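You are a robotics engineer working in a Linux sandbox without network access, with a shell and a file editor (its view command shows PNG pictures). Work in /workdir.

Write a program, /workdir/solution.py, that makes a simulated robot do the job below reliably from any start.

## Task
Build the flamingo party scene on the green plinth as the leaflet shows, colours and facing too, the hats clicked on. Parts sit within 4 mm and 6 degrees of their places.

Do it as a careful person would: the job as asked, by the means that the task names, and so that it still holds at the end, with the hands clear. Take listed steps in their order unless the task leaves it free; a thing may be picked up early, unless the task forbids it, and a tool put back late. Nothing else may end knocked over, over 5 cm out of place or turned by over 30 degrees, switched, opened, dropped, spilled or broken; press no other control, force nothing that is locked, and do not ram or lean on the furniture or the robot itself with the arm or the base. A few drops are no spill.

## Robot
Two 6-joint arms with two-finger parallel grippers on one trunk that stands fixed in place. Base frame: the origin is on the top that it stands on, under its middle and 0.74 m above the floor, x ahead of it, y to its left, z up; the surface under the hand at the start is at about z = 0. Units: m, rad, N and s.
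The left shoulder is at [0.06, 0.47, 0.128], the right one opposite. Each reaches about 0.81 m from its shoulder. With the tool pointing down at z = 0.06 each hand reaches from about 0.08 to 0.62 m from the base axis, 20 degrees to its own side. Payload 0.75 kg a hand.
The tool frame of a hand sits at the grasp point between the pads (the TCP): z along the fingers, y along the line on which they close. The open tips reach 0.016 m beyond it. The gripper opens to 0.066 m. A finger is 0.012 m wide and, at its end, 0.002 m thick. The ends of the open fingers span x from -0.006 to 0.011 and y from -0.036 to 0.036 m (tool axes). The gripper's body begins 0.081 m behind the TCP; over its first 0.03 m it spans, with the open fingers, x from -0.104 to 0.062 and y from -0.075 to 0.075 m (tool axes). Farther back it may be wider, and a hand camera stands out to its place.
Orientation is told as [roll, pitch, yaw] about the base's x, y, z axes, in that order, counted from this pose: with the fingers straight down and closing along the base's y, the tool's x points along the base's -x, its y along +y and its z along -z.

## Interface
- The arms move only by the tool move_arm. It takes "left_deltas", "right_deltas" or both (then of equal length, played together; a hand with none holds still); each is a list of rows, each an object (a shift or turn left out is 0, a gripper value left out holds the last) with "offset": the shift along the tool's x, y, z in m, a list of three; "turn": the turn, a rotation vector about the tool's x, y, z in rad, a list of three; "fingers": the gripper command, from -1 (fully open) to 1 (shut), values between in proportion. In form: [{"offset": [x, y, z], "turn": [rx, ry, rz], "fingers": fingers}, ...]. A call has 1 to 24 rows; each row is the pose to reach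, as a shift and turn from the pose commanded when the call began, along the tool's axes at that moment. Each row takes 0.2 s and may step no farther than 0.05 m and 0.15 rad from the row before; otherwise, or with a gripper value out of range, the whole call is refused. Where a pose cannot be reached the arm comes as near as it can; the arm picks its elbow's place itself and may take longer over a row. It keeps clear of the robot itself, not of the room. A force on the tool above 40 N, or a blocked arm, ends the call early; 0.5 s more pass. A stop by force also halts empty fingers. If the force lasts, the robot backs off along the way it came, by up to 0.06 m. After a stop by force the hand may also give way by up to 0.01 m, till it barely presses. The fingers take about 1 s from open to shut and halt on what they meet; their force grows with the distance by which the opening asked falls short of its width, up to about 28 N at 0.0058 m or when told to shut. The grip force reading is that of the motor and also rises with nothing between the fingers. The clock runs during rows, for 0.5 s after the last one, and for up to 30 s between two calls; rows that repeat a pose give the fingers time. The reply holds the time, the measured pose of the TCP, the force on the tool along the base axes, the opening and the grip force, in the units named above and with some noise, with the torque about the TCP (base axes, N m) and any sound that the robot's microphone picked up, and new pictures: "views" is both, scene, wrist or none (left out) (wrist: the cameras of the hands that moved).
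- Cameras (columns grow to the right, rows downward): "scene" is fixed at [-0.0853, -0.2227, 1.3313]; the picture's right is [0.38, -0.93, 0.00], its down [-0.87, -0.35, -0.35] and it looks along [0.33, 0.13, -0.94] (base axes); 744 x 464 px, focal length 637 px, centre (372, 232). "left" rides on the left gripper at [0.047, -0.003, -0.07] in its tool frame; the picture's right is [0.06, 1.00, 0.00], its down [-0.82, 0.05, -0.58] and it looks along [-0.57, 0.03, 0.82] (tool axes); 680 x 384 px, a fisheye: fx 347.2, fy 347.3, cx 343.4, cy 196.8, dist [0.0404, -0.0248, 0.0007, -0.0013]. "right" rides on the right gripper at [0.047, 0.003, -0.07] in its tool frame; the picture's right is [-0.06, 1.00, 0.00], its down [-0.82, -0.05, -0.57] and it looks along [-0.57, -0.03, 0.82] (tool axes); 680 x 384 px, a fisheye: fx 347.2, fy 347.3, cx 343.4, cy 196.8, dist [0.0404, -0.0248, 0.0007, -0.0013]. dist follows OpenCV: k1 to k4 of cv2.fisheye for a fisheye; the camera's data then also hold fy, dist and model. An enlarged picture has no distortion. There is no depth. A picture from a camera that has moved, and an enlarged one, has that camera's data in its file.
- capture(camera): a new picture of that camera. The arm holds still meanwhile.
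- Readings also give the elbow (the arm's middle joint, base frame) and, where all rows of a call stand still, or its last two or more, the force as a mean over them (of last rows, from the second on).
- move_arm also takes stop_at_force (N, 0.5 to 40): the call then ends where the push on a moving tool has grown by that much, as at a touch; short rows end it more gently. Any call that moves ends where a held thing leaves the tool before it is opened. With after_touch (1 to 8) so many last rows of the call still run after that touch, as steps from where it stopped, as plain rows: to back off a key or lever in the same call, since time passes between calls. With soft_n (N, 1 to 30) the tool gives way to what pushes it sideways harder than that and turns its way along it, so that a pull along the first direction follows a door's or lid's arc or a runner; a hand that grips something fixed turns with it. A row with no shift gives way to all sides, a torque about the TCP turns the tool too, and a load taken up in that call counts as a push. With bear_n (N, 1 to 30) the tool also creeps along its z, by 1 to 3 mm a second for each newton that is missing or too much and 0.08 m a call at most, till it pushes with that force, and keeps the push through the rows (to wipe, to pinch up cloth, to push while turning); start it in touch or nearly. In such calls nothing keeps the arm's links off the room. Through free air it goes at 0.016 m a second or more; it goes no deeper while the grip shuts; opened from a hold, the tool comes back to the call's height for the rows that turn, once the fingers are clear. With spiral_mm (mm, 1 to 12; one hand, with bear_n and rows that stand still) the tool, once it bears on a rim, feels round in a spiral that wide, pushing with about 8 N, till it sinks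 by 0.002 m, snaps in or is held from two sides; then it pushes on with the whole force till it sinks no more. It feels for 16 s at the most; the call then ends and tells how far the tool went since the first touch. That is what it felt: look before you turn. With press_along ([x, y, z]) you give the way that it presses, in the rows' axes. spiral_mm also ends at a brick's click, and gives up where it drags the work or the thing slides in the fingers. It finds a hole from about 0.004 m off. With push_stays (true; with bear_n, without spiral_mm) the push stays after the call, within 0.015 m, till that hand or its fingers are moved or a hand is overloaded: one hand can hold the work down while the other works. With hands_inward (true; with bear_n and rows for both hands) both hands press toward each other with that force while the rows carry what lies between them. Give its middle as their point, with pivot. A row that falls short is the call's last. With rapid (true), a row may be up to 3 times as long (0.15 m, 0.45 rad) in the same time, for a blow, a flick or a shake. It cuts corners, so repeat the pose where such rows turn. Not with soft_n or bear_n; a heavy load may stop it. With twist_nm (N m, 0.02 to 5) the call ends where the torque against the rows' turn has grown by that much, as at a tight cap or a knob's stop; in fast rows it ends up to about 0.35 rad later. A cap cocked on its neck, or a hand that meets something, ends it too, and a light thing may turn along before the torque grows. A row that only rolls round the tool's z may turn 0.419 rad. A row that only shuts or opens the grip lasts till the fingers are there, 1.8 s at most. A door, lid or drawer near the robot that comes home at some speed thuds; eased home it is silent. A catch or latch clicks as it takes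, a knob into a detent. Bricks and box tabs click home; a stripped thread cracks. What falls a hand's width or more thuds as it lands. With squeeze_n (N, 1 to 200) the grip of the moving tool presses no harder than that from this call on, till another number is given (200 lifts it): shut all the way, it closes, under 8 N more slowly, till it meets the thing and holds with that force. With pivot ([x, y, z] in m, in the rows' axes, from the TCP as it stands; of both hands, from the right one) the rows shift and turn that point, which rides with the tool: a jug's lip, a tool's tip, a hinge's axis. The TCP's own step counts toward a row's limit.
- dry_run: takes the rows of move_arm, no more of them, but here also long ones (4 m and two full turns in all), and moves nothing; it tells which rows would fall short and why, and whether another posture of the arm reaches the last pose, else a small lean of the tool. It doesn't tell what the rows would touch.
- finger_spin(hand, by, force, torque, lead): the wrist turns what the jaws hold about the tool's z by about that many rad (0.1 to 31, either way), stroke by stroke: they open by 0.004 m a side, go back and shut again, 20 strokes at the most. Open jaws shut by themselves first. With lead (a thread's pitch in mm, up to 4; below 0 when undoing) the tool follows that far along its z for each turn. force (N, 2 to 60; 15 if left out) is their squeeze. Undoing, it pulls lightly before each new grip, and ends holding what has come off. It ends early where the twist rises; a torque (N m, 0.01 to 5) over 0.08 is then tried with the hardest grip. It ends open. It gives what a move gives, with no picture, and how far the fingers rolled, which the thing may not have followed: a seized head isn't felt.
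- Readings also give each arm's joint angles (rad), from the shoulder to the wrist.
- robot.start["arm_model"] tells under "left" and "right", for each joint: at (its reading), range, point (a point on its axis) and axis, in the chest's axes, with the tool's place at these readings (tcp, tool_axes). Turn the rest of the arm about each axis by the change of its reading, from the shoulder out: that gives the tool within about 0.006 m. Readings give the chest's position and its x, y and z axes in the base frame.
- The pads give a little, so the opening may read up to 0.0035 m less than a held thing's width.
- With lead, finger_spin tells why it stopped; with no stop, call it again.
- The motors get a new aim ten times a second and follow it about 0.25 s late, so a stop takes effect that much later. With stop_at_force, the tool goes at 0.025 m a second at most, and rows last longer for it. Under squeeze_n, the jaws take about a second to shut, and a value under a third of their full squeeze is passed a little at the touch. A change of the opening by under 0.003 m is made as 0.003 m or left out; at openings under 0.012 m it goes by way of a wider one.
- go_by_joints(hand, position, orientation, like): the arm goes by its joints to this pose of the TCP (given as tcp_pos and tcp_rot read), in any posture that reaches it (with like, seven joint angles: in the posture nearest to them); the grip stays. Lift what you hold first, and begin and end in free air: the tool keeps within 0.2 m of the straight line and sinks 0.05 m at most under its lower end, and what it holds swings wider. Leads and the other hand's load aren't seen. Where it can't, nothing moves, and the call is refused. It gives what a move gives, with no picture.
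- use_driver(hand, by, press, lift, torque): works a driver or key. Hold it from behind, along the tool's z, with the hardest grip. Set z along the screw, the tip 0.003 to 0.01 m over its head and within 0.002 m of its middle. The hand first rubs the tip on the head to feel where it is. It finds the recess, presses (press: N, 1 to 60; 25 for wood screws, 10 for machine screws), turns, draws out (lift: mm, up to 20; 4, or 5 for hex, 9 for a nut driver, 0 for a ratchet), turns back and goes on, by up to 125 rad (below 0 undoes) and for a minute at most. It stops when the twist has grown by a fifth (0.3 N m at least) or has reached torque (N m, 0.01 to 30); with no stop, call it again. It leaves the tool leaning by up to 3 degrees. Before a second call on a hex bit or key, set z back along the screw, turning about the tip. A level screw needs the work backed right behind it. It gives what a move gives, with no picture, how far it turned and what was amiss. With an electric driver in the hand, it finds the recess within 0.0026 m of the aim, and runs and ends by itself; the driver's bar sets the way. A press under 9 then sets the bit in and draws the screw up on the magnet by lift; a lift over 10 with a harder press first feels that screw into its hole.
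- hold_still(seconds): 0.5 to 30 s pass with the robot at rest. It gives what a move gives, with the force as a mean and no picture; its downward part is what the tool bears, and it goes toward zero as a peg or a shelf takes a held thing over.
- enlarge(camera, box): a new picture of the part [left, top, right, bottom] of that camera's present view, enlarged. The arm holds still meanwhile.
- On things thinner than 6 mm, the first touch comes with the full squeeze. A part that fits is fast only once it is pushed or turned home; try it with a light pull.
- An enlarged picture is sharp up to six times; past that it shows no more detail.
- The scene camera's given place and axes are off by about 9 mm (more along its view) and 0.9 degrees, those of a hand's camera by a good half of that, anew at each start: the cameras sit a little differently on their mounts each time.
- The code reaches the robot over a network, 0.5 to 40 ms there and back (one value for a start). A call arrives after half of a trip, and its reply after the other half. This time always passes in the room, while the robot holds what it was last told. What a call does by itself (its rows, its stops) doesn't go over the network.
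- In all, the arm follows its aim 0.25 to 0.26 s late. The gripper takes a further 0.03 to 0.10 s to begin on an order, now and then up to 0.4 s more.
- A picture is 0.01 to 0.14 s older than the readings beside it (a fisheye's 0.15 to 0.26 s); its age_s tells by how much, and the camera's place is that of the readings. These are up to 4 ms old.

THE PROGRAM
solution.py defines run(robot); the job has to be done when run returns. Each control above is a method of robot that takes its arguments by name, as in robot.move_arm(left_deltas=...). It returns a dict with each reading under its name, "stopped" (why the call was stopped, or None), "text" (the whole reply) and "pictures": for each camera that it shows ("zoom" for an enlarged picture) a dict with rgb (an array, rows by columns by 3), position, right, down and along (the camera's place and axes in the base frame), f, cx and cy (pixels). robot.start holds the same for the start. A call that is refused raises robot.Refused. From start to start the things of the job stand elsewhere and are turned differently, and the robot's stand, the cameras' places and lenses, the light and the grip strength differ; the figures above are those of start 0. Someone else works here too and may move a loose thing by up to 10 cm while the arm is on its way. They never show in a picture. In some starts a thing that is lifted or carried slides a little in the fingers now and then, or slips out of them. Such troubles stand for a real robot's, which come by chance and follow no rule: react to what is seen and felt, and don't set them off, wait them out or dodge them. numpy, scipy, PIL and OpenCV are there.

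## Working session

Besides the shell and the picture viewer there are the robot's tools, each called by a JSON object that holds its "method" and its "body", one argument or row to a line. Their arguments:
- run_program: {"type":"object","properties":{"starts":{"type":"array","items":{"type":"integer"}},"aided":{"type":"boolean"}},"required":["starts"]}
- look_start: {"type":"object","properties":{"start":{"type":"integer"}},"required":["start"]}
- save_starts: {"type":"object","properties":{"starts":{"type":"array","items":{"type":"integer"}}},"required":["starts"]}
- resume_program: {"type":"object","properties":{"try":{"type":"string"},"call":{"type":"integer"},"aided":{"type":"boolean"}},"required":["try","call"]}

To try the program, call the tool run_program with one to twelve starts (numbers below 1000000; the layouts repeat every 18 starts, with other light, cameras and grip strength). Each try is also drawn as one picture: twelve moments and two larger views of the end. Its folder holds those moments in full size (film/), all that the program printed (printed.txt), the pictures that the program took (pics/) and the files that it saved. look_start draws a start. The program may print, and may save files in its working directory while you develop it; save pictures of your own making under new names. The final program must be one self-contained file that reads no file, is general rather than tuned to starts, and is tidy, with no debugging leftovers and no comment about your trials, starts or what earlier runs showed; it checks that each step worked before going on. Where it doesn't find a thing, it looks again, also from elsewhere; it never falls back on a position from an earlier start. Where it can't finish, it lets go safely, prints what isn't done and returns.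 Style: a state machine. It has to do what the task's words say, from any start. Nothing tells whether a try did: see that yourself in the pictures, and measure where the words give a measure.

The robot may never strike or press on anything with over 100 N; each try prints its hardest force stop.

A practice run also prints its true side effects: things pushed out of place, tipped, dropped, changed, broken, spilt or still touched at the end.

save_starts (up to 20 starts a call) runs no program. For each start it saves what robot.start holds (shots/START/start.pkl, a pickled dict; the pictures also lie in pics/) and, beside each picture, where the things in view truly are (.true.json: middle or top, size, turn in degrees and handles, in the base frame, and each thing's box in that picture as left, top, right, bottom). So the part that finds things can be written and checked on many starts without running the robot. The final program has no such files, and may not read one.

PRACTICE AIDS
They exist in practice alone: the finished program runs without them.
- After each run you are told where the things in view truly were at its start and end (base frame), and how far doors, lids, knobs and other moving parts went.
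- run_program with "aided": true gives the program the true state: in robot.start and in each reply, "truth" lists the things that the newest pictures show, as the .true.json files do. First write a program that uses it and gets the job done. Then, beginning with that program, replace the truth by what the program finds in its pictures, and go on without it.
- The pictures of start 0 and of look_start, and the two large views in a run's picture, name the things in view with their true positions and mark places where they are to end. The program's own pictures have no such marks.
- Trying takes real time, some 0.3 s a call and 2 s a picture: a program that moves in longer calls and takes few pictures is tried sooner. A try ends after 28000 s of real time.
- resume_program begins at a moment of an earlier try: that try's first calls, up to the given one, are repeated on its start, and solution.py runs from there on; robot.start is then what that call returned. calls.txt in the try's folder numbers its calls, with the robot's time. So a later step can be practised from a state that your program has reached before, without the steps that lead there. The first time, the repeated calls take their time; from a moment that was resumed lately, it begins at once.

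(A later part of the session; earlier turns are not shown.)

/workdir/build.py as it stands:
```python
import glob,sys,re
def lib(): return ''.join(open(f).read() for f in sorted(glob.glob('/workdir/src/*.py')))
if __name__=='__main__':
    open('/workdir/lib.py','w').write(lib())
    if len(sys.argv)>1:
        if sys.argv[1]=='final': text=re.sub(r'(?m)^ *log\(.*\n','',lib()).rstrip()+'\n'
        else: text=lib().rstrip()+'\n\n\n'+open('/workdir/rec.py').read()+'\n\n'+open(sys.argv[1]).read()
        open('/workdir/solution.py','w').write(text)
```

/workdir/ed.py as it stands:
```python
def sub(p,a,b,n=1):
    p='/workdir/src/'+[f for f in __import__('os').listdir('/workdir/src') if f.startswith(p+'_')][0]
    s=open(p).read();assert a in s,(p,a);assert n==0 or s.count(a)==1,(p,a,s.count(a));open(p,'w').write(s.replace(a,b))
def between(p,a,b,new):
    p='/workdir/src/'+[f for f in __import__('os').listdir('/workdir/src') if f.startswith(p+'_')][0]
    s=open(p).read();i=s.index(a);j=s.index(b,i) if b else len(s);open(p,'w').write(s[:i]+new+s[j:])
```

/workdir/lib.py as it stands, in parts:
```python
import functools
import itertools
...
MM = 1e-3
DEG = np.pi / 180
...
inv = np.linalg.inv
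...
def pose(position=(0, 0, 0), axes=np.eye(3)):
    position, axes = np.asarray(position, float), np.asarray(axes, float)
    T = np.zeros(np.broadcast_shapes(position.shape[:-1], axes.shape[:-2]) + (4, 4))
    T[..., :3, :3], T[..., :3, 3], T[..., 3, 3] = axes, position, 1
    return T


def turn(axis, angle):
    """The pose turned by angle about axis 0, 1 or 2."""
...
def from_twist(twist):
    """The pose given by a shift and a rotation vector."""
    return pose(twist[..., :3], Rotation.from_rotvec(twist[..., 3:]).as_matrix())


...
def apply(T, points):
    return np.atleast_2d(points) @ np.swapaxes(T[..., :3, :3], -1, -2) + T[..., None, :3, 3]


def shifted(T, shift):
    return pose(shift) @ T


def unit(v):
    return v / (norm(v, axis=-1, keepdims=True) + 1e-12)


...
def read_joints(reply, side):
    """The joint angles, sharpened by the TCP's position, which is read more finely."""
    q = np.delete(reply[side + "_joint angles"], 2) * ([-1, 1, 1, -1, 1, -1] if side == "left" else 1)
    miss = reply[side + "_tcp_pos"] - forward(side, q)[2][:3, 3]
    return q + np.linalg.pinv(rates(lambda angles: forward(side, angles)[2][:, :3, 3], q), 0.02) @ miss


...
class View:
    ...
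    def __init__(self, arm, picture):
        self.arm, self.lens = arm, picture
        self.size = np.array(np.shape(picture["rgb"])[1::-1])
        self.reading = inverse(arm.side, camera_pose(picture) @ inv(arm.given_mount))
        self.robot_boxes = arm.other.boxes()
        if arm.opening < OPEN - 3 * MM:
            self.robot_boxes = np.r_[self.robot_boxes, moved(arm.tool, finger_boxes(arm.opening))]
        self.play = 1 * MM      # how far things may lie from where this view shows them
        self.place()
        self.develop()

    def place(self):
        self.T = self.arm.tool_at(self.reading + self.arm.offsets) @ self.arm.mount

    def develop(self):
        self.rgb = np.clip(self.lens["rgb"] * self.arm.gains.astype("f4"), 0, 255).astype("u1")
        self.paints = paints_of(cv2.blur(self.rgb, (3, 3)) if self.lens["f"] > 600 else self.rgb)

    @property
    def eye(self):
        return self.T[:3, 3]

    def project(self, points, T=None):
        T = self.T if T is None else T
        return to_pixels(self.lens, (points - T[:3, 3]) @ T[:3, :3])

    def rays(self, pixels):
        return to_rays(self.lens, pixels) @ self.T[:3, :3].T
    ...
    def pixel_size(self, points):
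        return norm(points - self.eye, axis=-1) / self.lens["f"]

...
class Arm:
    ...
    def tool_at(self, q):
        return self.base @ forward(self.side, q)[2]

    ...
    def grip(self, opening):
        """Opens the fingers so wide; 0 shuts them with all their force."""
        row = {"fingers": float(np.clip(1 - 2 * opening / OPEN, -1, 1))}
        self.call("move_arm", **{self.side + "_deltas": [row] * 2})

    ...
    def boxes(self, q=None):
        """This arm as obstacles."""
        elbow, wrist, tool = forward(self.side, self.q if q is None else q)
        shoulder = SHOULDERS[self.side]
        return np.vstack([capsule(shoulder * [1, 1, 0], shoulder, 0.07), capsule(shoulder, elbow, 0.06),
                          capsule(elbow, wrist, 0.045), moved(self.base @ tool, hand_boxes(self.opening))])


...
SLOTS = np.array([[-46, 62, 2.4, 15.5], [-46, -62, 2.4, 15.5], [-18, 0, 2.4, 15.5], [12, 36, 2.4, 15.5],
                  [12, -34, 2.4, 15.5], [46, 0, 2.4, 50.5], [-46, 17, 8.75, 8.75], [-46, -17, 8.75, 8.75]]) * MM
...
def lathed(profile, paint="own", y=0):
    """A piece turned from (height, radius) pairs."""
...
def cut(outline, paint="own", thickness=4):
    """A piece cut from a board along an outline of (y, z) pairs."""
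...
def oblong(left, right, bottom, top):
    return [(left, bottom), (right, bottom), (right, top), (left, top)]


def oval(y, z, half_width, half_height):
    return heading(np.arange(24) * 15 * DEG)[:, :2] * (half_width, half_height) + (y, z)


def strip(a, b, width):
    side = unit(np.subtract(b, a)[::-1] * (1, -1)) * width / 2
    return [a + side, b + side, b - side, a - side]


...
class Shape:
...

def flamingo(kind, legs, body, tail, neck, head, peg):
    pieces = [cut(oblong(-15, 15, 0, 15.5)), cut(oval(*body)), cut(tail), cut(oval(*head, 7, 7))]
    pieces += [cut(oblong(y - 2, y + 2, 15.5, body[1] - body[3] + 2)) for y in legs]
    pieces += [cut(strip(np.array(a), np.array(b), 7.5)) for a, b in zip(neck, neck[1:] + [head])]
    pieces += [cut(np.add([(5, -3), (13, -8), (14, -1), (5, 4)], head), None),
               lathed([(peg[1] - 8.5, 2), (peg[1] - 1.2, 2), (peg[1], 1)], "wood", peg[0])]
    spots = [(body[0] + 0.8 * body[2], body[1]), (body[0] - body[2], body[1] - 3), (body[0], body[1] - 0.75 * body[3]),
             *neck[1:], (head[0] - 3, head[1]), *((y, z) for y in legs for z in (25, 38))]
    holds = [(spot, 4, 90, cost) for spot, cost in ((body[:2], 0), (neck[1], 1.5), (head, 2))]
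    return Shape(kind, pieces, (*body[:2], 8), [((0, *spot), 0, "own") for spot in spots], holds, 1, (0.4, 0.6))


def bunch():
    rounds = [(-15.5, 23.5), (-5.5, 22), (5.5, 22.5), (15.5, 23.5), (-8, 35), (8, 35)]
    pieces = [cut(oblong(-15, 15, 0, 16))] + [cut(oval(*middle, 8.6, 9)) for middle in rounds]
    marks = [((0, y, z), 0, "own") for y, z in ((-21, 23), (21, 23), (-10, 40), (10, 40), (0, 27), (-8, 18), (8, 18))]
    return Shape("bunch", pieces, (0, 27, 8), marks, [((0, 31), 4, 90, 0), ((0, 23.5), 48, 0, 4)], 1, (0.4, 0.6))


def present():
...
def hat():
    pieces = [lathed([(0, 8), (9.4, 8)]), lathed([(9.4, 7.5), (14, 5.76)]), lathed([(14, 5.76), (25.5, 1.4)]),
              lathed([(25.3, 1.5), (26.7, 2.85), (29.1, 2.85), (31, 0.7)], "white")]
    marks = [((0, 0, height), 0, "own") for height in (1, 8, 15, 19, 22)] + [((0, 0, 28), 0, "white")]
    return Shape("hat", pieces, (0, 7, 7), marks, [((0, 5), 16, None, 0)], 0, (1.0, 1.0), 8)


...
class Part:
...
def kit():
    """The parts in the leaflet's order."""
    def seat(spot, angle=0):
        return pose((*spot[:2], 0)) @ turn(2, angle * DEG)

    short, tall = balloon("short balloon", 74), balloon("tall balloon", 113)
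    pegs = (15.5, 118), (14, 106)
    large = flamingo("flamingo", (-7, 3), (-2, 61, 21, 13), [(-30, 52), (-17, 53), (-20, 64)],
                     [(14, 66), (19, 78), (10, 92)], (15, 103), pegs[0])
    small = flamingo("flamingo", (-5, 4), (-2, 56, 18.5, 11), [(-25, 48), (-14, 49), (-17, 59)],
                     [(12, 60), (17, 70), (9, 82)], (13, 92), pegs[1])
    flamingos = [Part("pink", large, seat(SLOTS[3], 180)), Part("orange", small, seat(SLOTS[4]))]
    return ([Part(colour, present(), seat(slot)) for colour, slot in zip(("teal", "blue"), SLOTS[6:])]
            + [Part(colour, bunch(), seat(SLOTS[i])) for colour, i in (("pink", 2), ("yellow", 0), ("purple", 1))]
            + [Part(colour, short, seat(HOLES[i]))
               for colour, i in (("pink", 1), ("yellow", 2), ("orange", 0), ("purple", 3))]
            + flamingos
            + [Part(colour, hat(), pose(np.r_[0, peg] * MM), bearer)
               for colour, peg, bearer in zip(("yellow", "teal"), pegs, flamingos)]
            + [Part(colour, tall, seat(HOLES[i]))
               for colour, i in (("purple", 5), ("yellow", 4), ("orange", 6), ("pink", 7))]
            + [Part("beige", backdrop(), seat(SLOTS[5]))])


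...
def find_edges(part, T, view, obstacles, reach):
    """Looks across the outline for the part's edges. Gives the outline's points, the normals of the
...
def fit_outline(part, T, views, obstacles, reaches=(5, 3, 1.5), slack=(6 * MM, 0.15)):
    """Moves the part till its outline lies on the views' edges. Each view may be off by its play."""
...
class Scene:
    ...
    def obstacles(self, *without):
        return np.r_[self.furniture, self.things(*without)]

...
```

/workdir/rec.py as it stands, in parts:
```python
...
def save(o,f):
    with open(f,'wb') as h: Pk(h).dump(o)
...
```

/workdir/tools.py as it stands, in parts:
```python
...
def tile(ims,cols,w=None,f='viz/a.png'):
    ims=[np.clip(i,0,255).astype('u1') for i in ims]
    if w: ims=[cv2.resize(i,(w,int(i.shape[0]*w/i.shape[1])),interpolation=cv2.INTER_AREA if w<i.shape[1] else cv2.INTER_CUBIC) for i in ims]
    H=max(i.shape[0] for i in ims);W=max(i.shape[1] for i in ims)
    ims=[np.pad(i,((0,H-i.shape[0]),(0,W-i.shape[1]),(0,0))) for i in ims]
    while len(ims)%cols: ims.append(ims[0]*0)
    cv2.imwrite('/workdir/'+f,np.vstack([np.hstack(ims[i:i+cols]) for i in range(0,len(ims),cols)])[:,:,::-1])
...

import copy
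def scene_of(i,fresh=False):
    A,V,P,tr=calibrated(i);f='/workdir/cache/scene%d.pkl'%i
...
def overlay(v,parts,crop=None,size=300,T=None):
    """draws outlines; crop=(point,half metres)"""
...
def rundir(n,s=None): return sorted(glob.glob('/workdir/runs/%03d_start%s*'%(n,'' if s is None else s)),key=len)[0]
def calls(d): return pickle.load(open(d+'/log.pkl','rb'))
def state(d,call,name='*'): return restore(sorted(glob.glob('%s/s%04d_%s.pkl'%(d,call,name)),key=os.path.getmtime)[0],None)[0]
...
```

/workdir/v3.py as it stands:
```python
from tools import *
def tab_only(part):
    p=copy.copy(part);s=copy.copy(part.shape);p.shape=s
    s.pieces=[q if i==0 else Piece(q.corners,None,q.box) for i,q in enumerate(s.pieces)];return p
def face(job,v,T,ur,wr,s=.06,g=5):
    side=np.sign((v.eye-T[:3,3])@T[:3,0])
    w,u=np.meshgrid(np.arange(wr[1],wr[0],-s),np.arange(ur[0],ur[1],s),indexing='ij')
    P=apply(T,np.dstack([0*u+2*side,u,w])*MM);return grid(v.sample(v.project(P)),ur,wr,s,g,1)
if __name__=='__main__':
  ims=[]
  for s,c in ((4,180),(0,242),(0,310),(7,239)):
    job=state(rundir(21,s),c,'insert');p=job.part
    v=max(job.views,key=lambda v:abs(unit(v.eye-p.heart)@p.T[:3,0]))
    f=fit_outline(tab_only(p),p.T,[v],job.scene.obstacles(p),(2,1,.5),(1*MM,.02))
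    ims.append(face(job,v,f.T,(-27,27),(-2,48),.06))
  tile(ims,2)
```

View /workdir/viz/a.png

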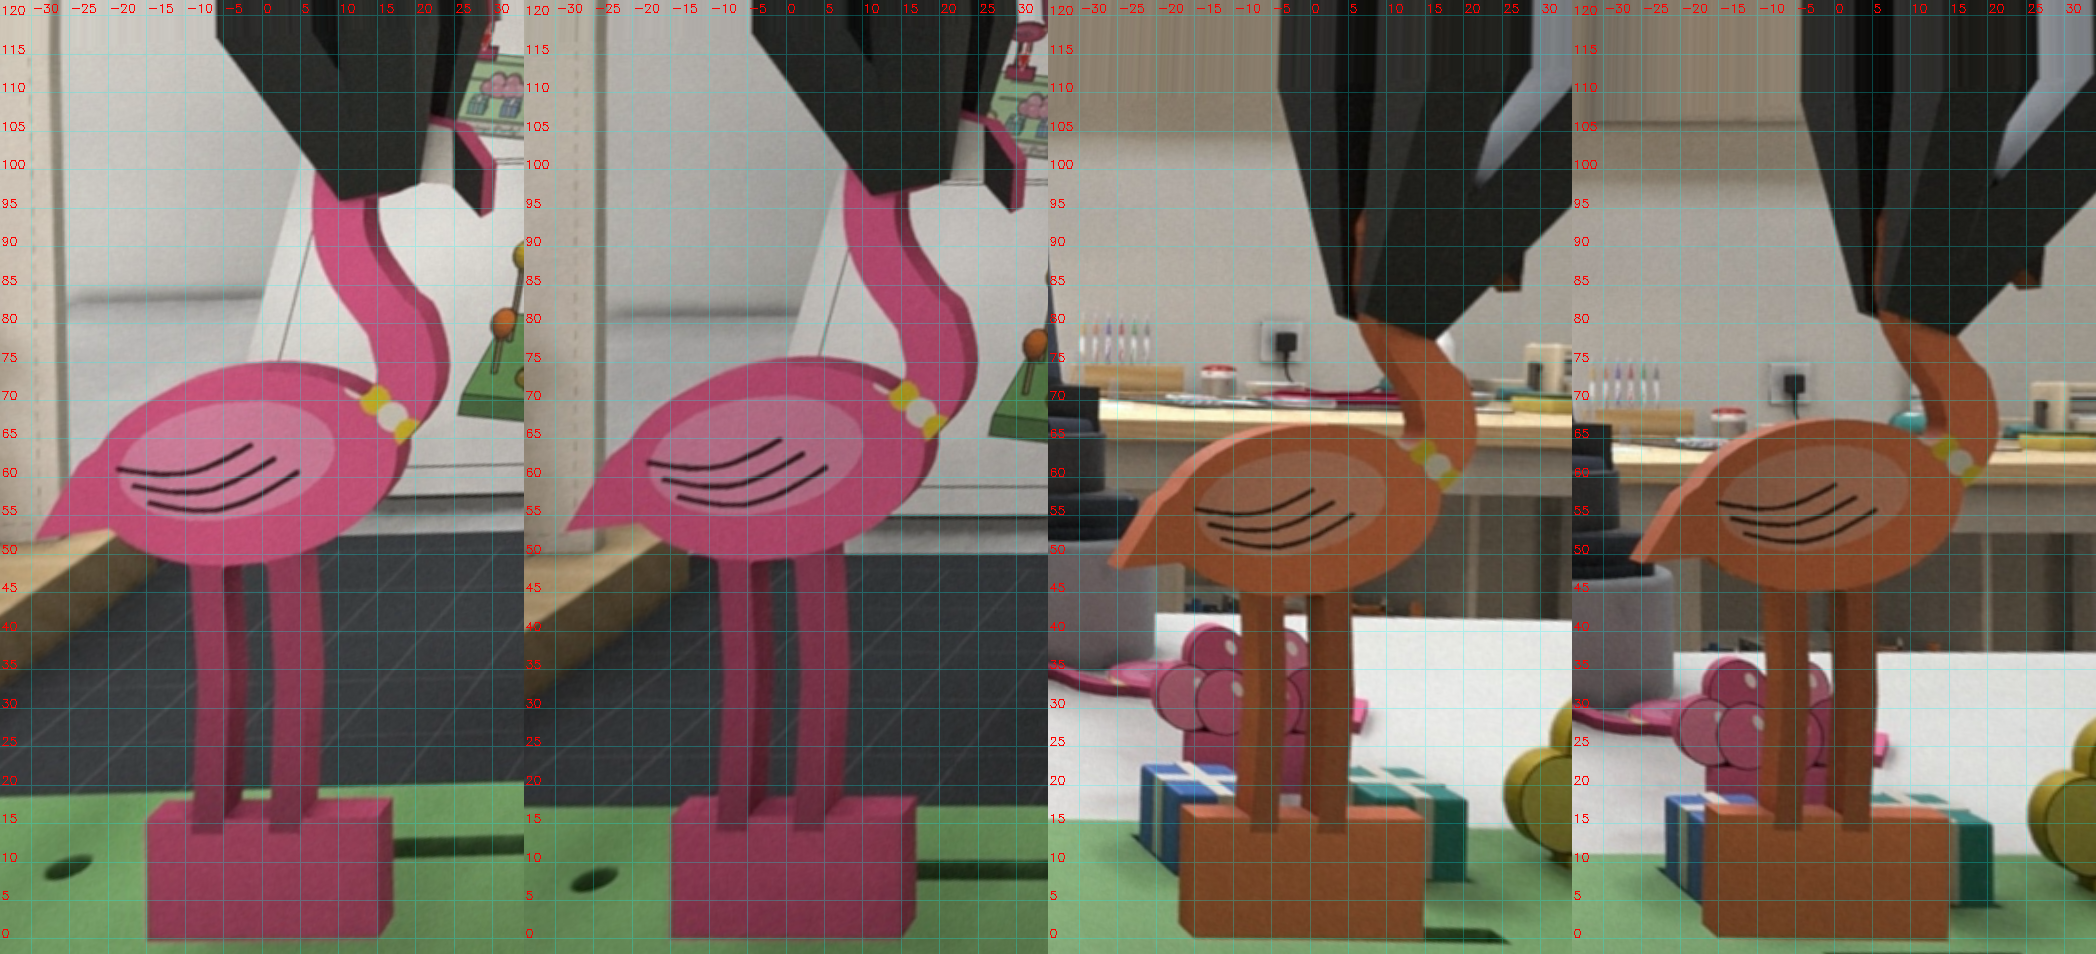

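```bash
cd /workdir && export OMP_NUM_THREADS=1 OPENBLAS_NUM_THREADS=1 && cat ed.py && python3 - <<'E'
from ed import *
sub('c',"""        self.robot_boxes = arm.other.boxes()
""","""        self.robot_boxes, self.other_tool = arm.other.boxes(), arm.other.tool
""")
sub('c',"""    @property
    def eye(self):""","""    def carried(self, tool):
        \"\"\"This view, moved along with the other hand to that tool pose.\"\"\"
        view = copy.copy(self)
        view.T = tool @ inv(self.other_tool) @ self.T
        return view

    @property
    def eye(self):""")
sub('a',"import functools","import copy\nimport functools")
sub('f',"""    rounds = [(-15.5, 23.5), (-5.5, 22), (5.5, 22.5), (15.5, 23.5), (-8, 35), (8, 35)]
    pieces = [cut(oblong(-15, 15, 0, 16))] + [cut(oval(*middle, 8.6, 9)) for middle in rounds]""",
"""    rounds = [(-16, 25), (-6, 23.5), (6, 23.5), (16, 25), (-8, 35.1), (8, 35.1)]
    pieces = [cut(oblong(-15, 15, 0, 16))] + [cut(oval(*middle, 8, 8.8)) for middle in rounds]""")
E
cat > v5.py <<'E'
from v3 import *
ims=[]
d=rundir(21,0)
for c in sorted(int(f.split('/s')[-1][:4]) for f in glob.glob(d+'/s*_grasp.pkl')):
    job=state(d,c,'grasp');p=job.part
    if p.shape.kind!='flamingo': continue
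    print([float(unit(v.eye-p.heart)@p.T[:3,0]) for v in job.views],[v.pixel_size(p.heart) for v in job.views])
    for v in sorted(job.views,key=lambda v:-abs(unit(v.eye-p.heart)@p.T[:3,0]))[:2]:
        f=fit_outline(p,p.T,[v],job.scene.obstacles(p),(2,1,.5),(1*MM,.004))
        ims.append(face(job,v,f.T,(-34,34),(10,122),.13))
tile(ims,4)
E
python3 v5.py
```

```text
def sub(p,a,b,n=1):
    p='/workdir/src/'+[f for f in __import__('os').listdir('/workdir/src') if f.startswith(p+'_')][0]
    s=open(p).read();assert a in s,(p,a);assert n==0 or s.count(a)==1,(p,a,s.count(a));open(p,'w').write(s.replace(a,b))
def between(p,a,b,new):
    p='/workdir/src/'+[f for f in __import__('os').listdir('/workdir/src') if f.startswith(p+'_')][0]
    s=open(p).read();i=s.index(a);j=s.index(b,i) if b else len(s);open(p,'w').write(s[:i]+new+s[j:])
[0.4592109753609446, 0.3248544682677792, 0.06502083903686495] [np.float64(0.00022277193584445125), np.float64(0.000224697244289743), np.float64(0.0001377204294264529)]
[0.607884583961338, 0.16309211285748867, -0.07030645907789171] [np.float64(0.0002289061267921141), np.float64(0.00022831985482477883), np.float64(0.00010658979779242241)]
```

View /workdir/viz/a.png

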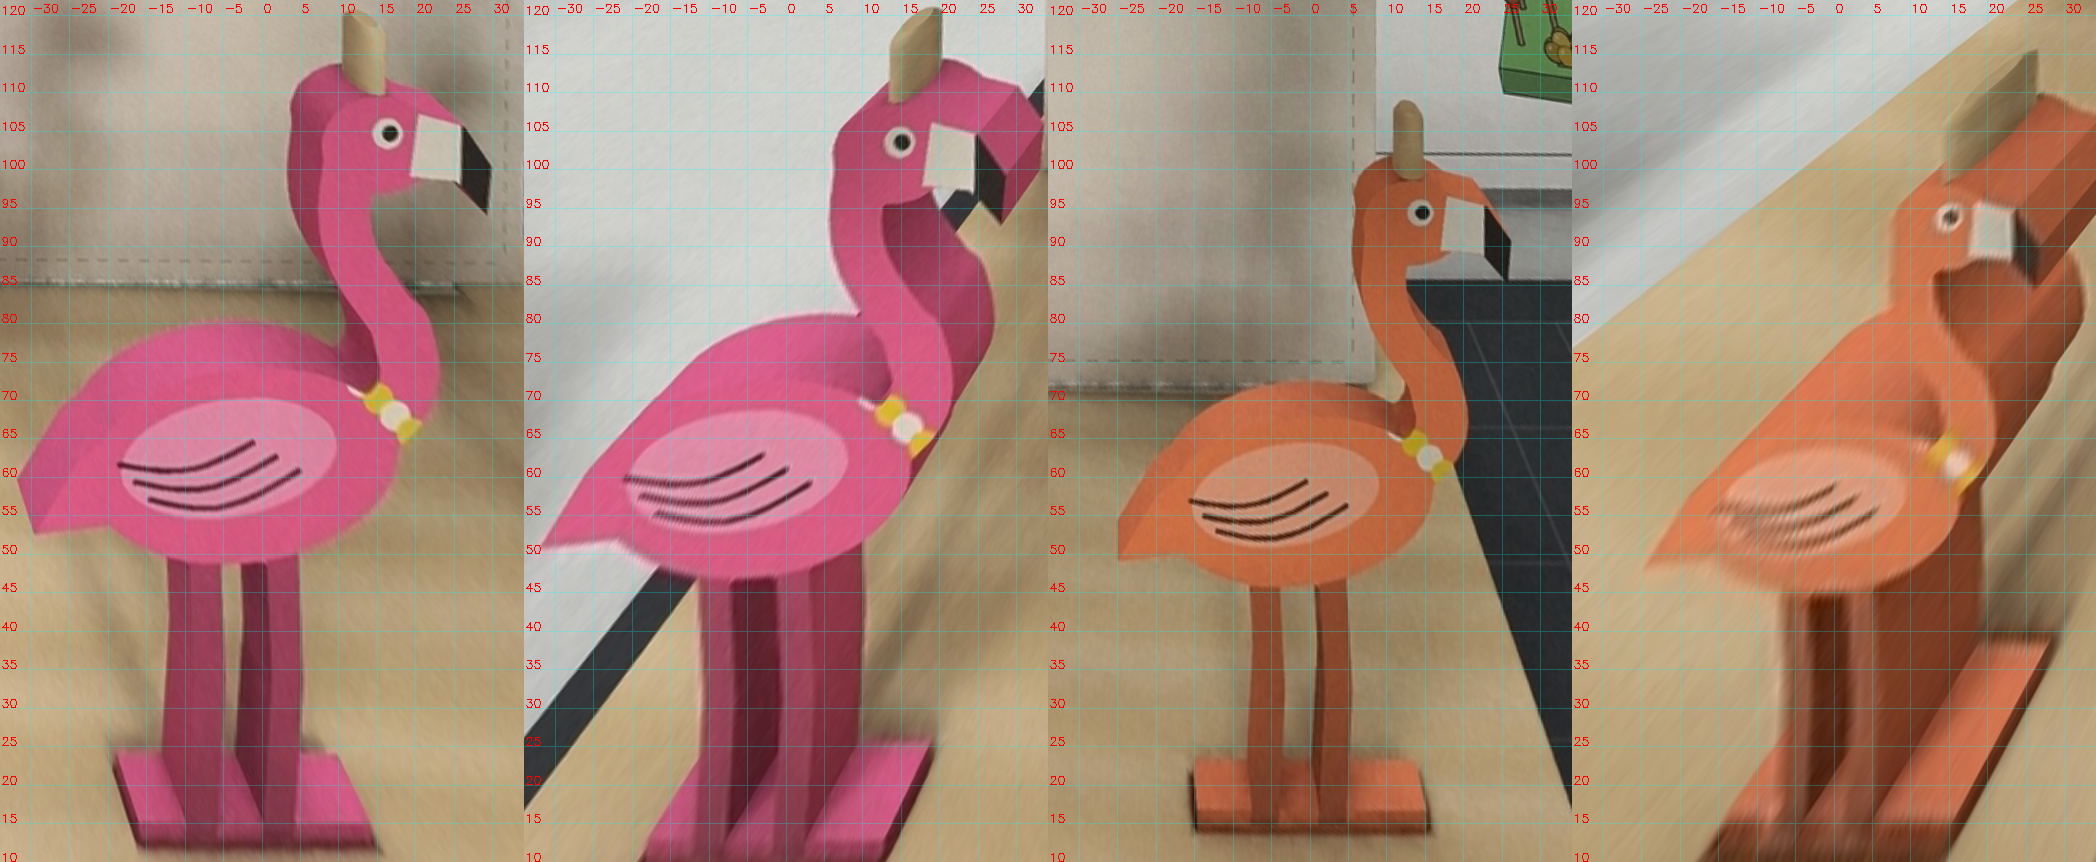

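```bash
cd /workdir && export OMP_NUM_THREADS=1 OPENBLAS_NUM_THREADS=1 && cat > fitshape.py <<'E'
from tools import *
def tilted_oval(y,z,a,b,ang): return oval(0,0,a,b)@turn(2,ang*DEG)[:2,:2].T+(y,z)
def draw(p,small):
    s=p[0] if small else 1
    S=lambda pts:(np.array(pts,float)-(0,14))*s+(0,14)
    P=[oblong(-15,15,0,16),S(tilted_oval(*p[1:6])),S(p[6:12].reshape(3,2)),S(oval(*p[12:15],p[14]))]
    for leg in (p[15:18],p[18:21]):
        pts=np.c_[leg,(14,32,51)]
        P+=[S(strip(a,b,p[21])) for a,b in zip(pts,pts[1:])]
    neck=np.c_[p[22:28],(65,72,79,87,94,102)]
    P+=[S(strip(a,b,p[28])) for a,b in zip(neck,neck[1:])]
    pieces=[cut(o) for o in P]+[cut(S([(19,99),(20,107),(25.5,106),(29.5,101),(29,94)]),None)]
    y,top=S([(p[29],p[30])])[0];top+=p[31]
    return pieces+[lathed([(top-8.5,2),(top-1.6,2),(top-.5,1.3),(top,.3)],'wood',y)]
p0=np.array([.88,-2,61.5,20.5,12.3,10,-29.5,52,-17,53.5,-20,64.5,14,103,7,-7,-6.5,-7.2,3,3.7,3,4,14.5,19,18,12.5,10,11,7,14.3,110,8.])
def with_pieces(part,pieces):
    p=copy.copy(part);s=copy.copy(part.shape);p.shape=s;s.pieces=pieces
    s.corners=np.vstack([q.corners for q in pieces]);s.starts=np.cumsum([len(q.corners) for q in pieces])[:-1];return p
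def groups():
    G=[]
    for d in sys.argv[1:]:
      L=calls(d)
      for f in sorted(glob.glob(d+'/s*_*.pkl')):
        c,name=int(f.split('/s')[-1][:4]),f.split('_')[-1][:-4]
        if name not in('insert','grasp'): continue
        job=state(d,c,name);p=job.part
        if p.shape.kind!='flamingo': continue
        V=job.views
        if name=='insert':
            arm=job.grip.arm;idx=[i for i in range(c) if L[i][0]=='enlarge'][-len(V):]
            for v,i in zip(V,idx):
                if not hasattr(v,'other_tool'): v.other_tool=arm.tool_at(read_joints(L[i-1][2],arm.side)+arm.offsets)
            V=[v.carried(arm.tool) for v in V]
        G.append([p,p.T,V,job.scene.obstacles(p),name])
    return G
def signed(pieces,T,v,pix):
    best=np.full(len(pix),1e9)
    for q in pieces:
        h=cv2.convexHull(v.project(apply(T,q.corners)).astype('f4'),returnPoints=False)[:,0];h=v.project(apply(T,q.corners))[h]
        e=np.roll(h,-1,0)-h;n=unit(e[:,::-1]*[1,-1]);best=np.minimum(best,(pix@n.T-np.sum(h*n,1)).max(1))
    return best
if __name__=='__main__':
    G=groups();p=p0.copy();print(len(G))
    for it,reach in enumerate((2,1.2,.8,.6)):
        obs=[]
        for g in G:
            part=with_pieces(g[0],draw(p,g[0].colour=='orange'));f=fit_outline(part,g[1],g[2],g[3],(reach,reach));g[1]=f.T
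            o=[]
            for v,sh in zip(g[2],f.shifts):
                pts,pl,di,cl,_=find_edges(part,shifted(f.T,sh),v,g[3],reach*MM);o.append((v,sh,v.project(pts+pl*di[:,None])[::2],cl[::2],v.pixel_size(part.heart)))
            obs.append(o);print(g[4],g[0].colour,round(f.support,2),end='; ')
        def res_g(k,pp,tw):
            g=G[k];pc=draw(pp,g[0].colour=='orange')
            return np.concatenate([signed(pc,shifted(g[1],sh)@from_twist(tw),v,pix)*ps/MM*cl*(1 if g[4]=='insert' else .5) for v,sh,pix,cl,ps in obs[k]])
        tw=np.zeros((len(G),6));sd=np.r_[.02,np.ones(len(p)-1)];sd[5]=5
        for _ in range(2):
            n=len(p)+6*len(G);H=np.diag(np.r_[1/sd**2,np.tile([1e6]*3+[2500]*3,len(G))]);b=np.r_[(p0-p)/sd**2,np.zeros(6*len(G))]
            for k in range(len(G)):
                r=res_g(k,p,tw[k]);J=np.zeros((len(r),n))
                for j in range(len(p)): J[:,j]=(res_g(k,p+sd[j]*.05*np.eye(len(p))[j],tw[k])-r)/(sd[j]*.05)
                for j in range(6): e=5e-5 if j<3 else 5e-4;J[:,len(p)+6*k+j]=(res_g(k,p,tw[k]+e*np.eye(6)[j])-r)/e
                w=1/(.15**2+r**2)/3;H+=(J.T*w)@J;b-=J.T@(w*r)
            dx=np.linalg.solve(H,b);p+=dx[:len(p)];tw+=dx[len(p):].reshape(-1,6)
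        for k,g in enumerate(G): g[1]=g[1]@from_twist(tw[k])
        print('\n',p)
    np.save('cache/flam.npy',p)
    ims=[]
    for g in [G[i] for i in (0,1,4,6)]:
        part=with_pieces(g[0],draw(p,g[0].colour=='orange'));f=fit_outline(part,g[1],g[2],g[3],(.6,))
        for v,sh in list(zip(g[2],f.shifts))[:2]: ims.append(overlay(v,[part],T=shifted(f.T,sh))[:,150:530])
    tile(ims,4,w=480)
E
time python3 fitshape.py runs/021_start0
```

```text
8
grasp pink 0.89; insert pink 0.81; insert pink 0.79; insert pink 0.79; grasp orange 0.83; insert orange 0.8; insert orange 0.88; insert orange 0.91; 
 [  0.88  -2.02  61.85  20.14  12.54   8.59 -29.3   52.8  -17.06  54.03 -20.92  64.96  14.19 103.05   6.71  -7.12  -6.07  -6.95   3.     3.95   3.2    4.11  14.46  19.44  18.55  12.78  10.3   11.32
   7.01  14.88 110.04   7.93]
grasp pink 0.69; insert pink 0.87; insert pink 0.85; insert pink 0.86; grasp orange 0.88; insert orange 0.86; insert orange 0.91; insert orange 0.92; 
 [  0.88  -2.04  61.93  20.11  12.54   8.36 -29.26  52.92 -17.09  54.25 -21.2   65.02  14.21 103.05   6.68  -7.08  -6.06  -6.92   2.98   3.95   3.17   4.12  14.36  19.45  18.69  12.7   10.21  11.39
   6.98  14.82 110.03   7.96]
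grasp pink 0.69; insert pink 0.87; insert pink 0.86; insert pink 0.86; grasp orange 0.88; insert orange 0.87; insert orange 0.9; insert orange 0.92; 
 [  0.88  -2.04  61.96  20.08  12.54   8.33 -29.27  52.97 -17.08  54.25 -21.54  64.75  14.   103.08   6.53  -7.09  -6.07  -6.91   2.97   3.93   3.17   4.12  14.09  19.52  18.8   12.62  10.15  11.31
   6.91  14.88 110.03   7.96]
grasp pink 0.7; insert pink 0.87; insert pink 0.86; insert pink 0.87; grasp orange 0.88; insert orange 0.86; insert orange 0.91; insert orange 0.92; 
 [  0.88  -2.05  61.95  20.08  12.56   8.34 -29.24  53.03 -17.04  54.2  -21.64  64.49  13.84 103.11   6.43  -7.11  -6.06  -6.93   2.97   3.95   3.17   4.12  14.07  19.63  18.84  12.55  10.16  11.32
   6.82  14.85 110.05   8.02]
real	0m11.407s
user	0m11.140s
sys	0m0.136s
```

View /workdir/viz/a.png

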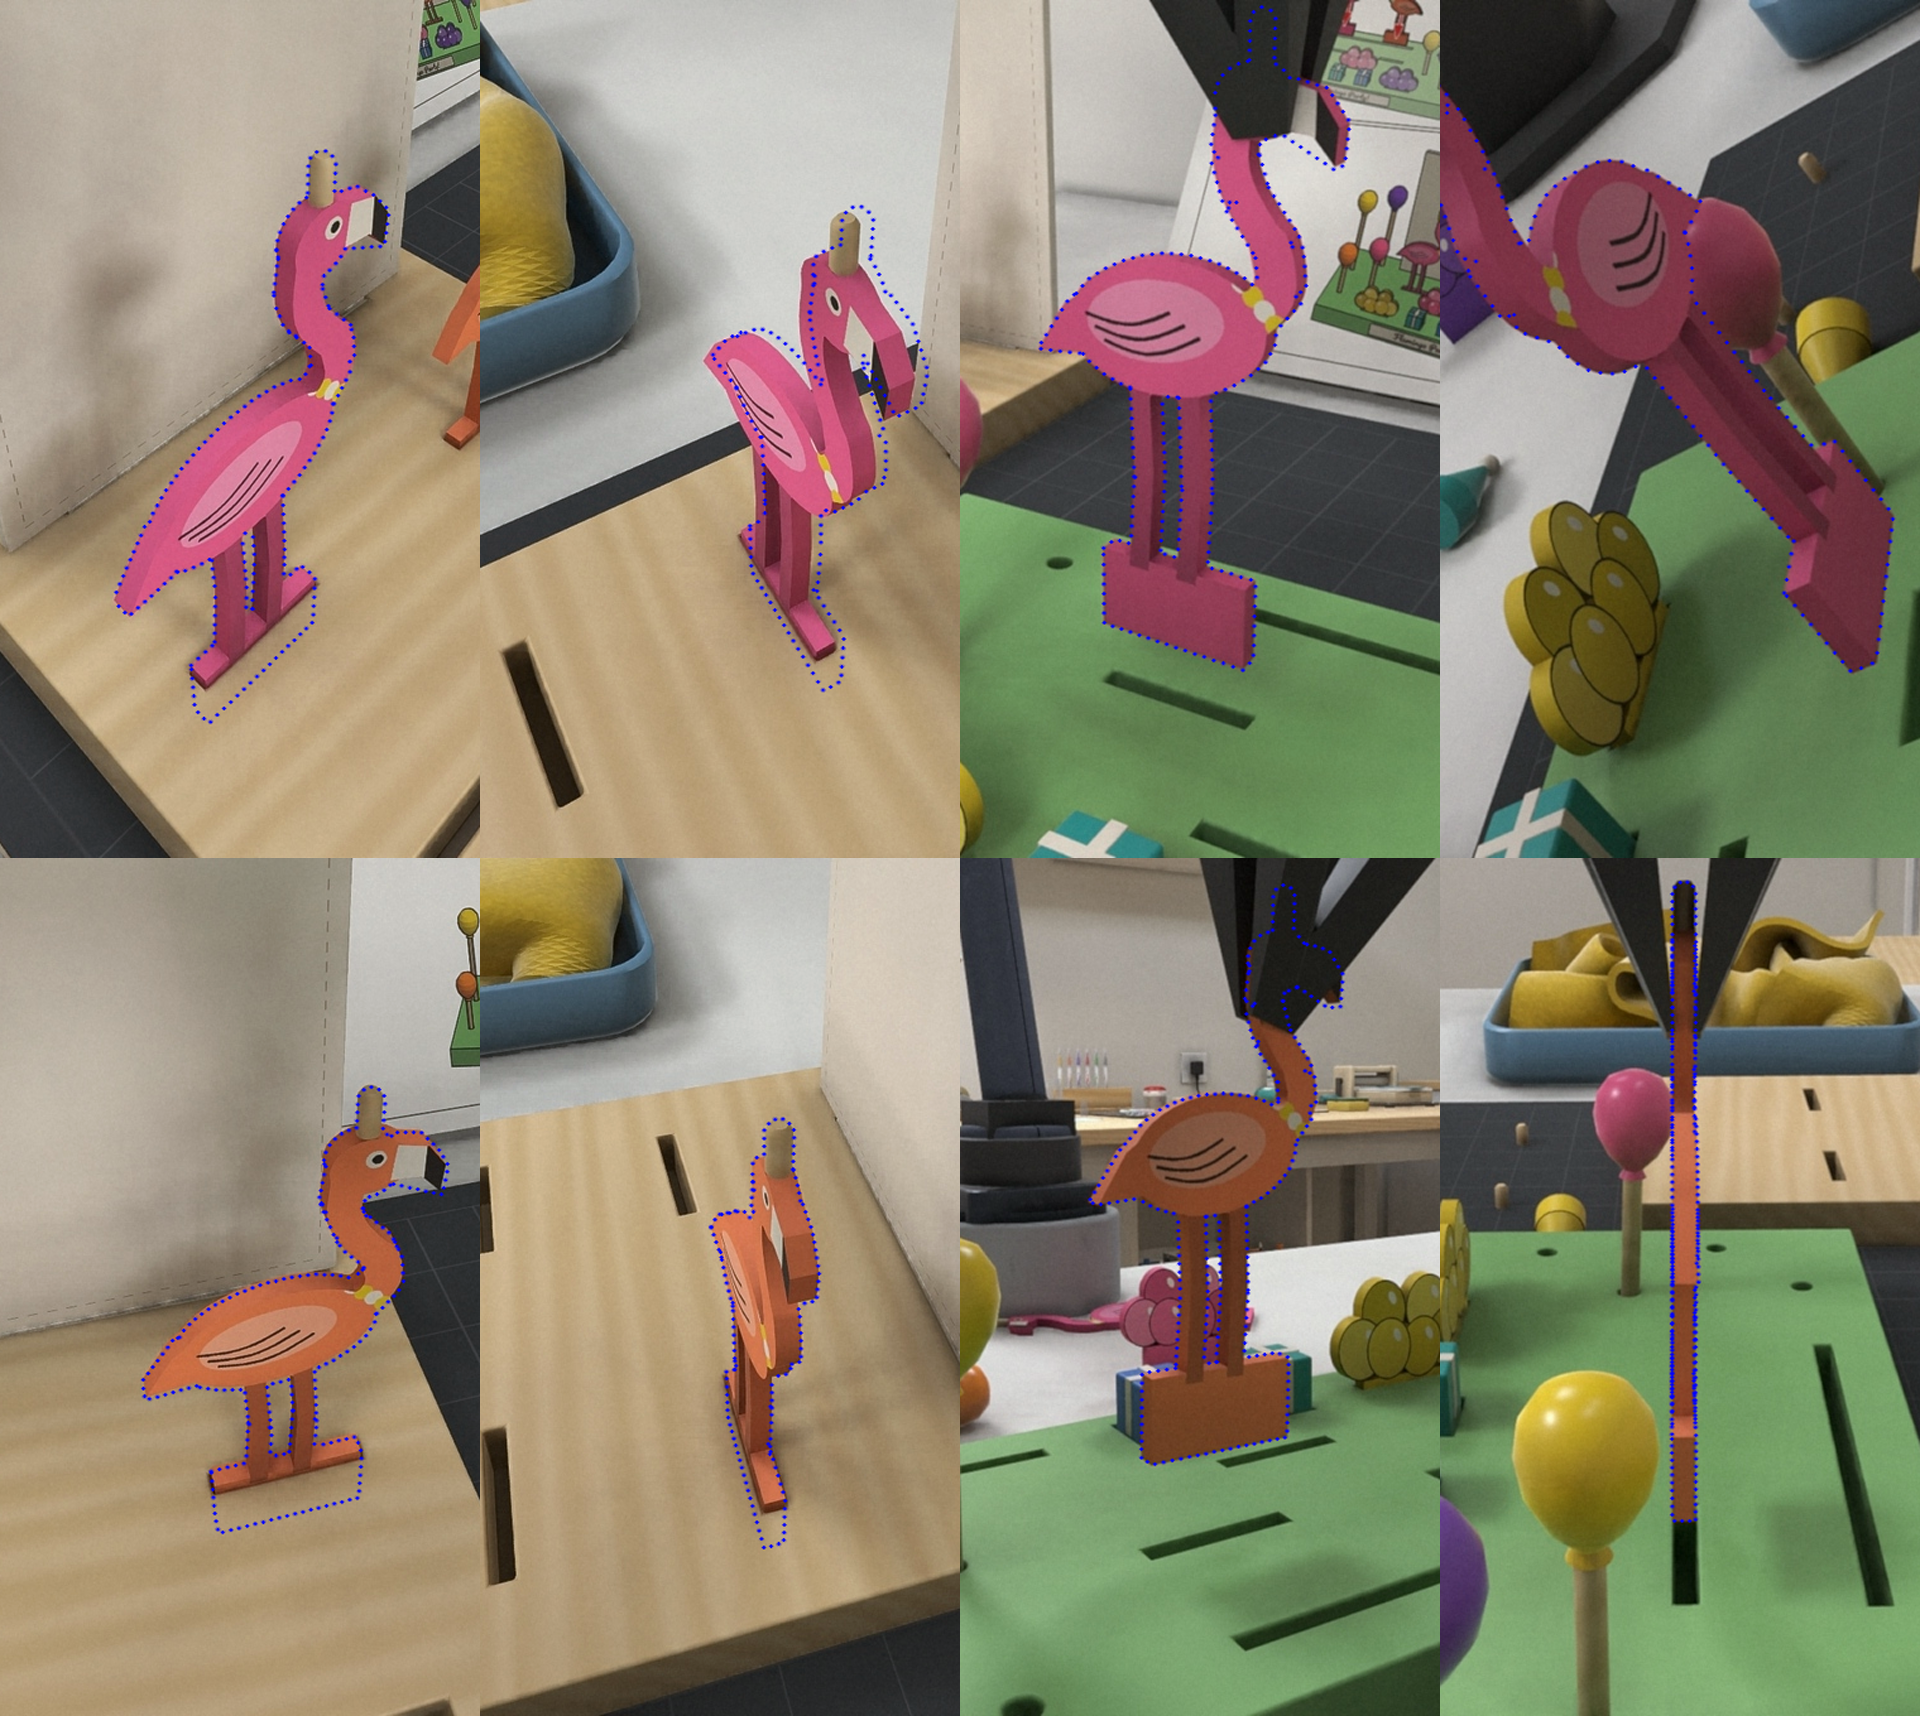

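```bash
cd /workdir && python3 - <<'E'
from ed import *
between('f',"def flamingo(","def bunch(",'''def flamingo(scale):
    """The flamingo looks along y. Its last piece is the peg for the hat."""
    def drawn(*points):
        return (np.array(points) - (0, 14)) * scale + (0, 14)

    body = oval(0, 0, 20, 12.5) @ turn(2, -8 * DEG)[:2, :2] + (-2, 62)
    legs = [[(y, 14), (y + 1, 32), (y, 51)] for y in (-7, 3)]
    neck = [(14, 65), (19.6, 72), (18.8, 79), (12.6, 87), (10.2, 94), (11.3, 102)]
    outlines = [body, oval(14, 103, 6.6, 6.6), [(-29.3, 53), (-17, 54.2), (-21.5, 64.5)]]
    outlines += [strip(a, b, width) for line, width in zip(legs + [neck], (4.1, 4.1, 7)) for a, b in zip(line, line[1:])]
    y, crown = drawn((14.9, 110))[0]
    pieces = [cut(oblong(-15, 15, 0, 16))] + [cut(drawn(*outline)) for outline in outlines]
    pieces += [cut(drawn((19, 99), (29, 94), (29.5, 101), (25.5, 106), (20, 107)), None),
               lathed([(crown - 0.5, 2), (crown + 6.4, 2), (crown + 7.5, 1.3), (crown + 8, 0.3)], "wood", y)]
    spots = drawn((13, 61), (-23, 57), (-2, 52), *neck[1:], *((y, z) for y in (-6.5, 3.5) for z in (25, 38)))
    holds = [(spot, 4, 90, cost) for spot, cost in zip(drawn((-2, 62), (18, 76), (13, 100)), (0, 1.5, 2))]
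    return Shape("flamingo", pieces, (*holds[0][0], 8), [((0, *spot), 0, "own") for spot in spots], holds, 1, (0.4, 0.6))


''')
between('f',"    pegs = (15.5, 118)","    return ([Part(colour, present()",'''    flamingos = [Part("pink", flamingo(1), seat(SLOTS[3], 180)), Part("orange", flamingo(0.88), seat(SLOTS[4]))]
''')
sub('f','''[Part(colour, hat(), pose(np.r_[0, peg] * MM), bearer)
               for colour, peg, bearer in zip(("yellow", "teal"), pegs, flamingos)]''','''[Part(colour, hat(), pose(bearer.shape.corners[-20:].mean(0)), bearer)
               for colour, bearer in zip(("yellow", "teal"), flamingos)]''')
E
ls -t exp | head -20; for f in $(ls -t exp | sed -n 2,5p); do echo "### $f"; cat exp/$f | cut -c1-220; done; ls runs | tail -22
```

```text
full.py
e2.py
dry.py
e1.py
survey.py
### e2.py
def main(robot):
    job,name=restore('/workdir/runs/015_start0/s0083_end.pkl',robot)
    a=job.grip.arm;rng=np.random.default_rng(1);G=job.grip.G
    mouth=job.target@pose(job.part.shape.depth*Z)@pose((-.00045,.00012,.0005))
    err=lambda q=None:1000*to_twist(inv(mouth)@a.tool_at(a.q if q is None else q)@inv(G))
    for trial in range(8):
        off=heading(trial*2.4)[:2]*(1.5 if trial<4 else 2.5)
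        at=lambda z:a.joints_for(mouth@pose(np.r_[off,z]*MM)@G)
        a.follow(at(14),at(2),hold=2)
        e=err();t=a.reply['t']
        a.aim=None
        r=a.move(np.zeros((3,6)),bear_n=4,spiral_mm=4,press_along=(-a.tool[2,:3]).tolist())
        log('off',e[:3],'after',err(),r[a.side+'_ft_force'],r['t']-t,r['stopped'],[l for l in r['text'].split('\n') if not l.startswith(('left','right_','chest','t:','right joints'))])
        a.follow(a.joints_for(shifted(a.tool,.018*Z)),pace=.2)
    job.measure()
    save((job,'align',CALLS[0]),'s%04d_end.pkl'%CALLS[0])
### dry.py
def main(robot):
    job=Job(robot);rng=np.random.default_rng(int(abs(robot.start['left_tcp_pos'][0])*1e5));out=[]
    for a in job.arms: a.follow(rest_joints(a))
    a=job.arms[1]
    T0=forward(a.side,a.aim)[2]
    while len(out)<260:
        p=rng.uniform((-.05,-.6,.02),(.35,.1,.3));z=unit(rng.normal(size=3)*.8-Z)
        if z[2]>.1: continue
        q=inverse(a.side,pose(p,frame(z,rng.normal(size=3))))
        if joint_room(q)<0 or abs(q[0])>2.2: continue
        e,w,T=forward(a.side,q);b=hand_balls(OPEN);c=apply(T,b[:,:3]);sh=SHOULDERS[a.side]
        g=gaps(np.r_[capsule(sh*[1,1,0],sh,.05),capsule(sh,e,.04),capsule(0*Z,Z,.05),capsule(e,w+.1*unit(e-w),.03)],c,b[:,3],.1).min()
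        if not -.01<g<.07 or (c[:,2]-b[:,3]).min()<0: continue
        aims=np.linspace(a.aim,q,9)[1:]
        tw=to_twist(inv(T0)@forward(a.side,aims)[2])
        try: o=robot.dry_run(right_deltas=[{'offset':t[:3].tolist(),'turn':t[3:].tolist()} for t in tw])
        except robot.Refused as r: log(r);continue
        out.append((aims,o['text']))
    pickle.dump(out,open('dry.pkl','wb'))
### e1.py
def main(robot):
    job=Job(robot);state=job.survey
    while state: state=step(job,state,robot)
    save((job,'align',CALLS[0]),'s%04d_end.pkl'%CALLS[0])
    log([(str(p),p.T is not None and round(p.score,2)) for p in job.scene.parts])
### survey.py
def main(robot):
    A={n:Arm(robot,n) for n in SHOULDERS};A['left'].other=A['right'];A['right'].other=A['left']
    V=[(.31,0,75,50,.30,0),(.31,0,50,70,.3,-70),(.31,0,30,65,.30,0),(.31,0,50,70,.3,60),(.31,0,5,55,.28,0),
       (.42,.1,10,70,.3,0),(.42,.2,0,50,.33,0),(.42,.33,-25,60,.3,0),(.42,.33,30,75,.3,0),(.42,.2,40,70,.3,0),
       (.2,.12,120,65,.33,0),(.2,.12,60,75,.33,0),(.2,.33,40,85,.33,0),(.2,.33,90,70,.33,0)]
    for n,a in A.items():
        robot.tag='anchor';a.anchor(a.reading)
    park=lambda a:inverse(a.side,pose([.22,.42*(1 if a.side=='left' else -1),.3],FINGERS_DOWN))
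    robot.tag='park';A['left'].follow([park(A['left'])])
    for n in('right','left'):
        a=A[n];sg=1 if n=='left' else -1
        for x,y,az,el,d,r in V:
            robot.tag='view'
            q=a.sighting(np.array([x,y*sg-.045*(y==0),.02]),-sg*az*DEG,el*DEG,d,sg*r*DEG)
            o=a.follow([q],views='wrist');LOG[-1][2]['aim']=a.aim
            if o['stopped'] or 'reach' in o['text']: print(n,x,y,o['stopped'],o['text'][-300:])
        robot.tag='park';a.follow([park(a)])
    robot.capture(camera='scene')
013_start3
013_start4
013_start5
013_start6
013_start7
013_start8
013_start9
014_start15
014_start16
014_start17
015_start0
015_start7
016_start0
016_start1
017_start0
018_start0
019_start0
020_start0
021_start0
021_start2
021_start4
021_start7
```

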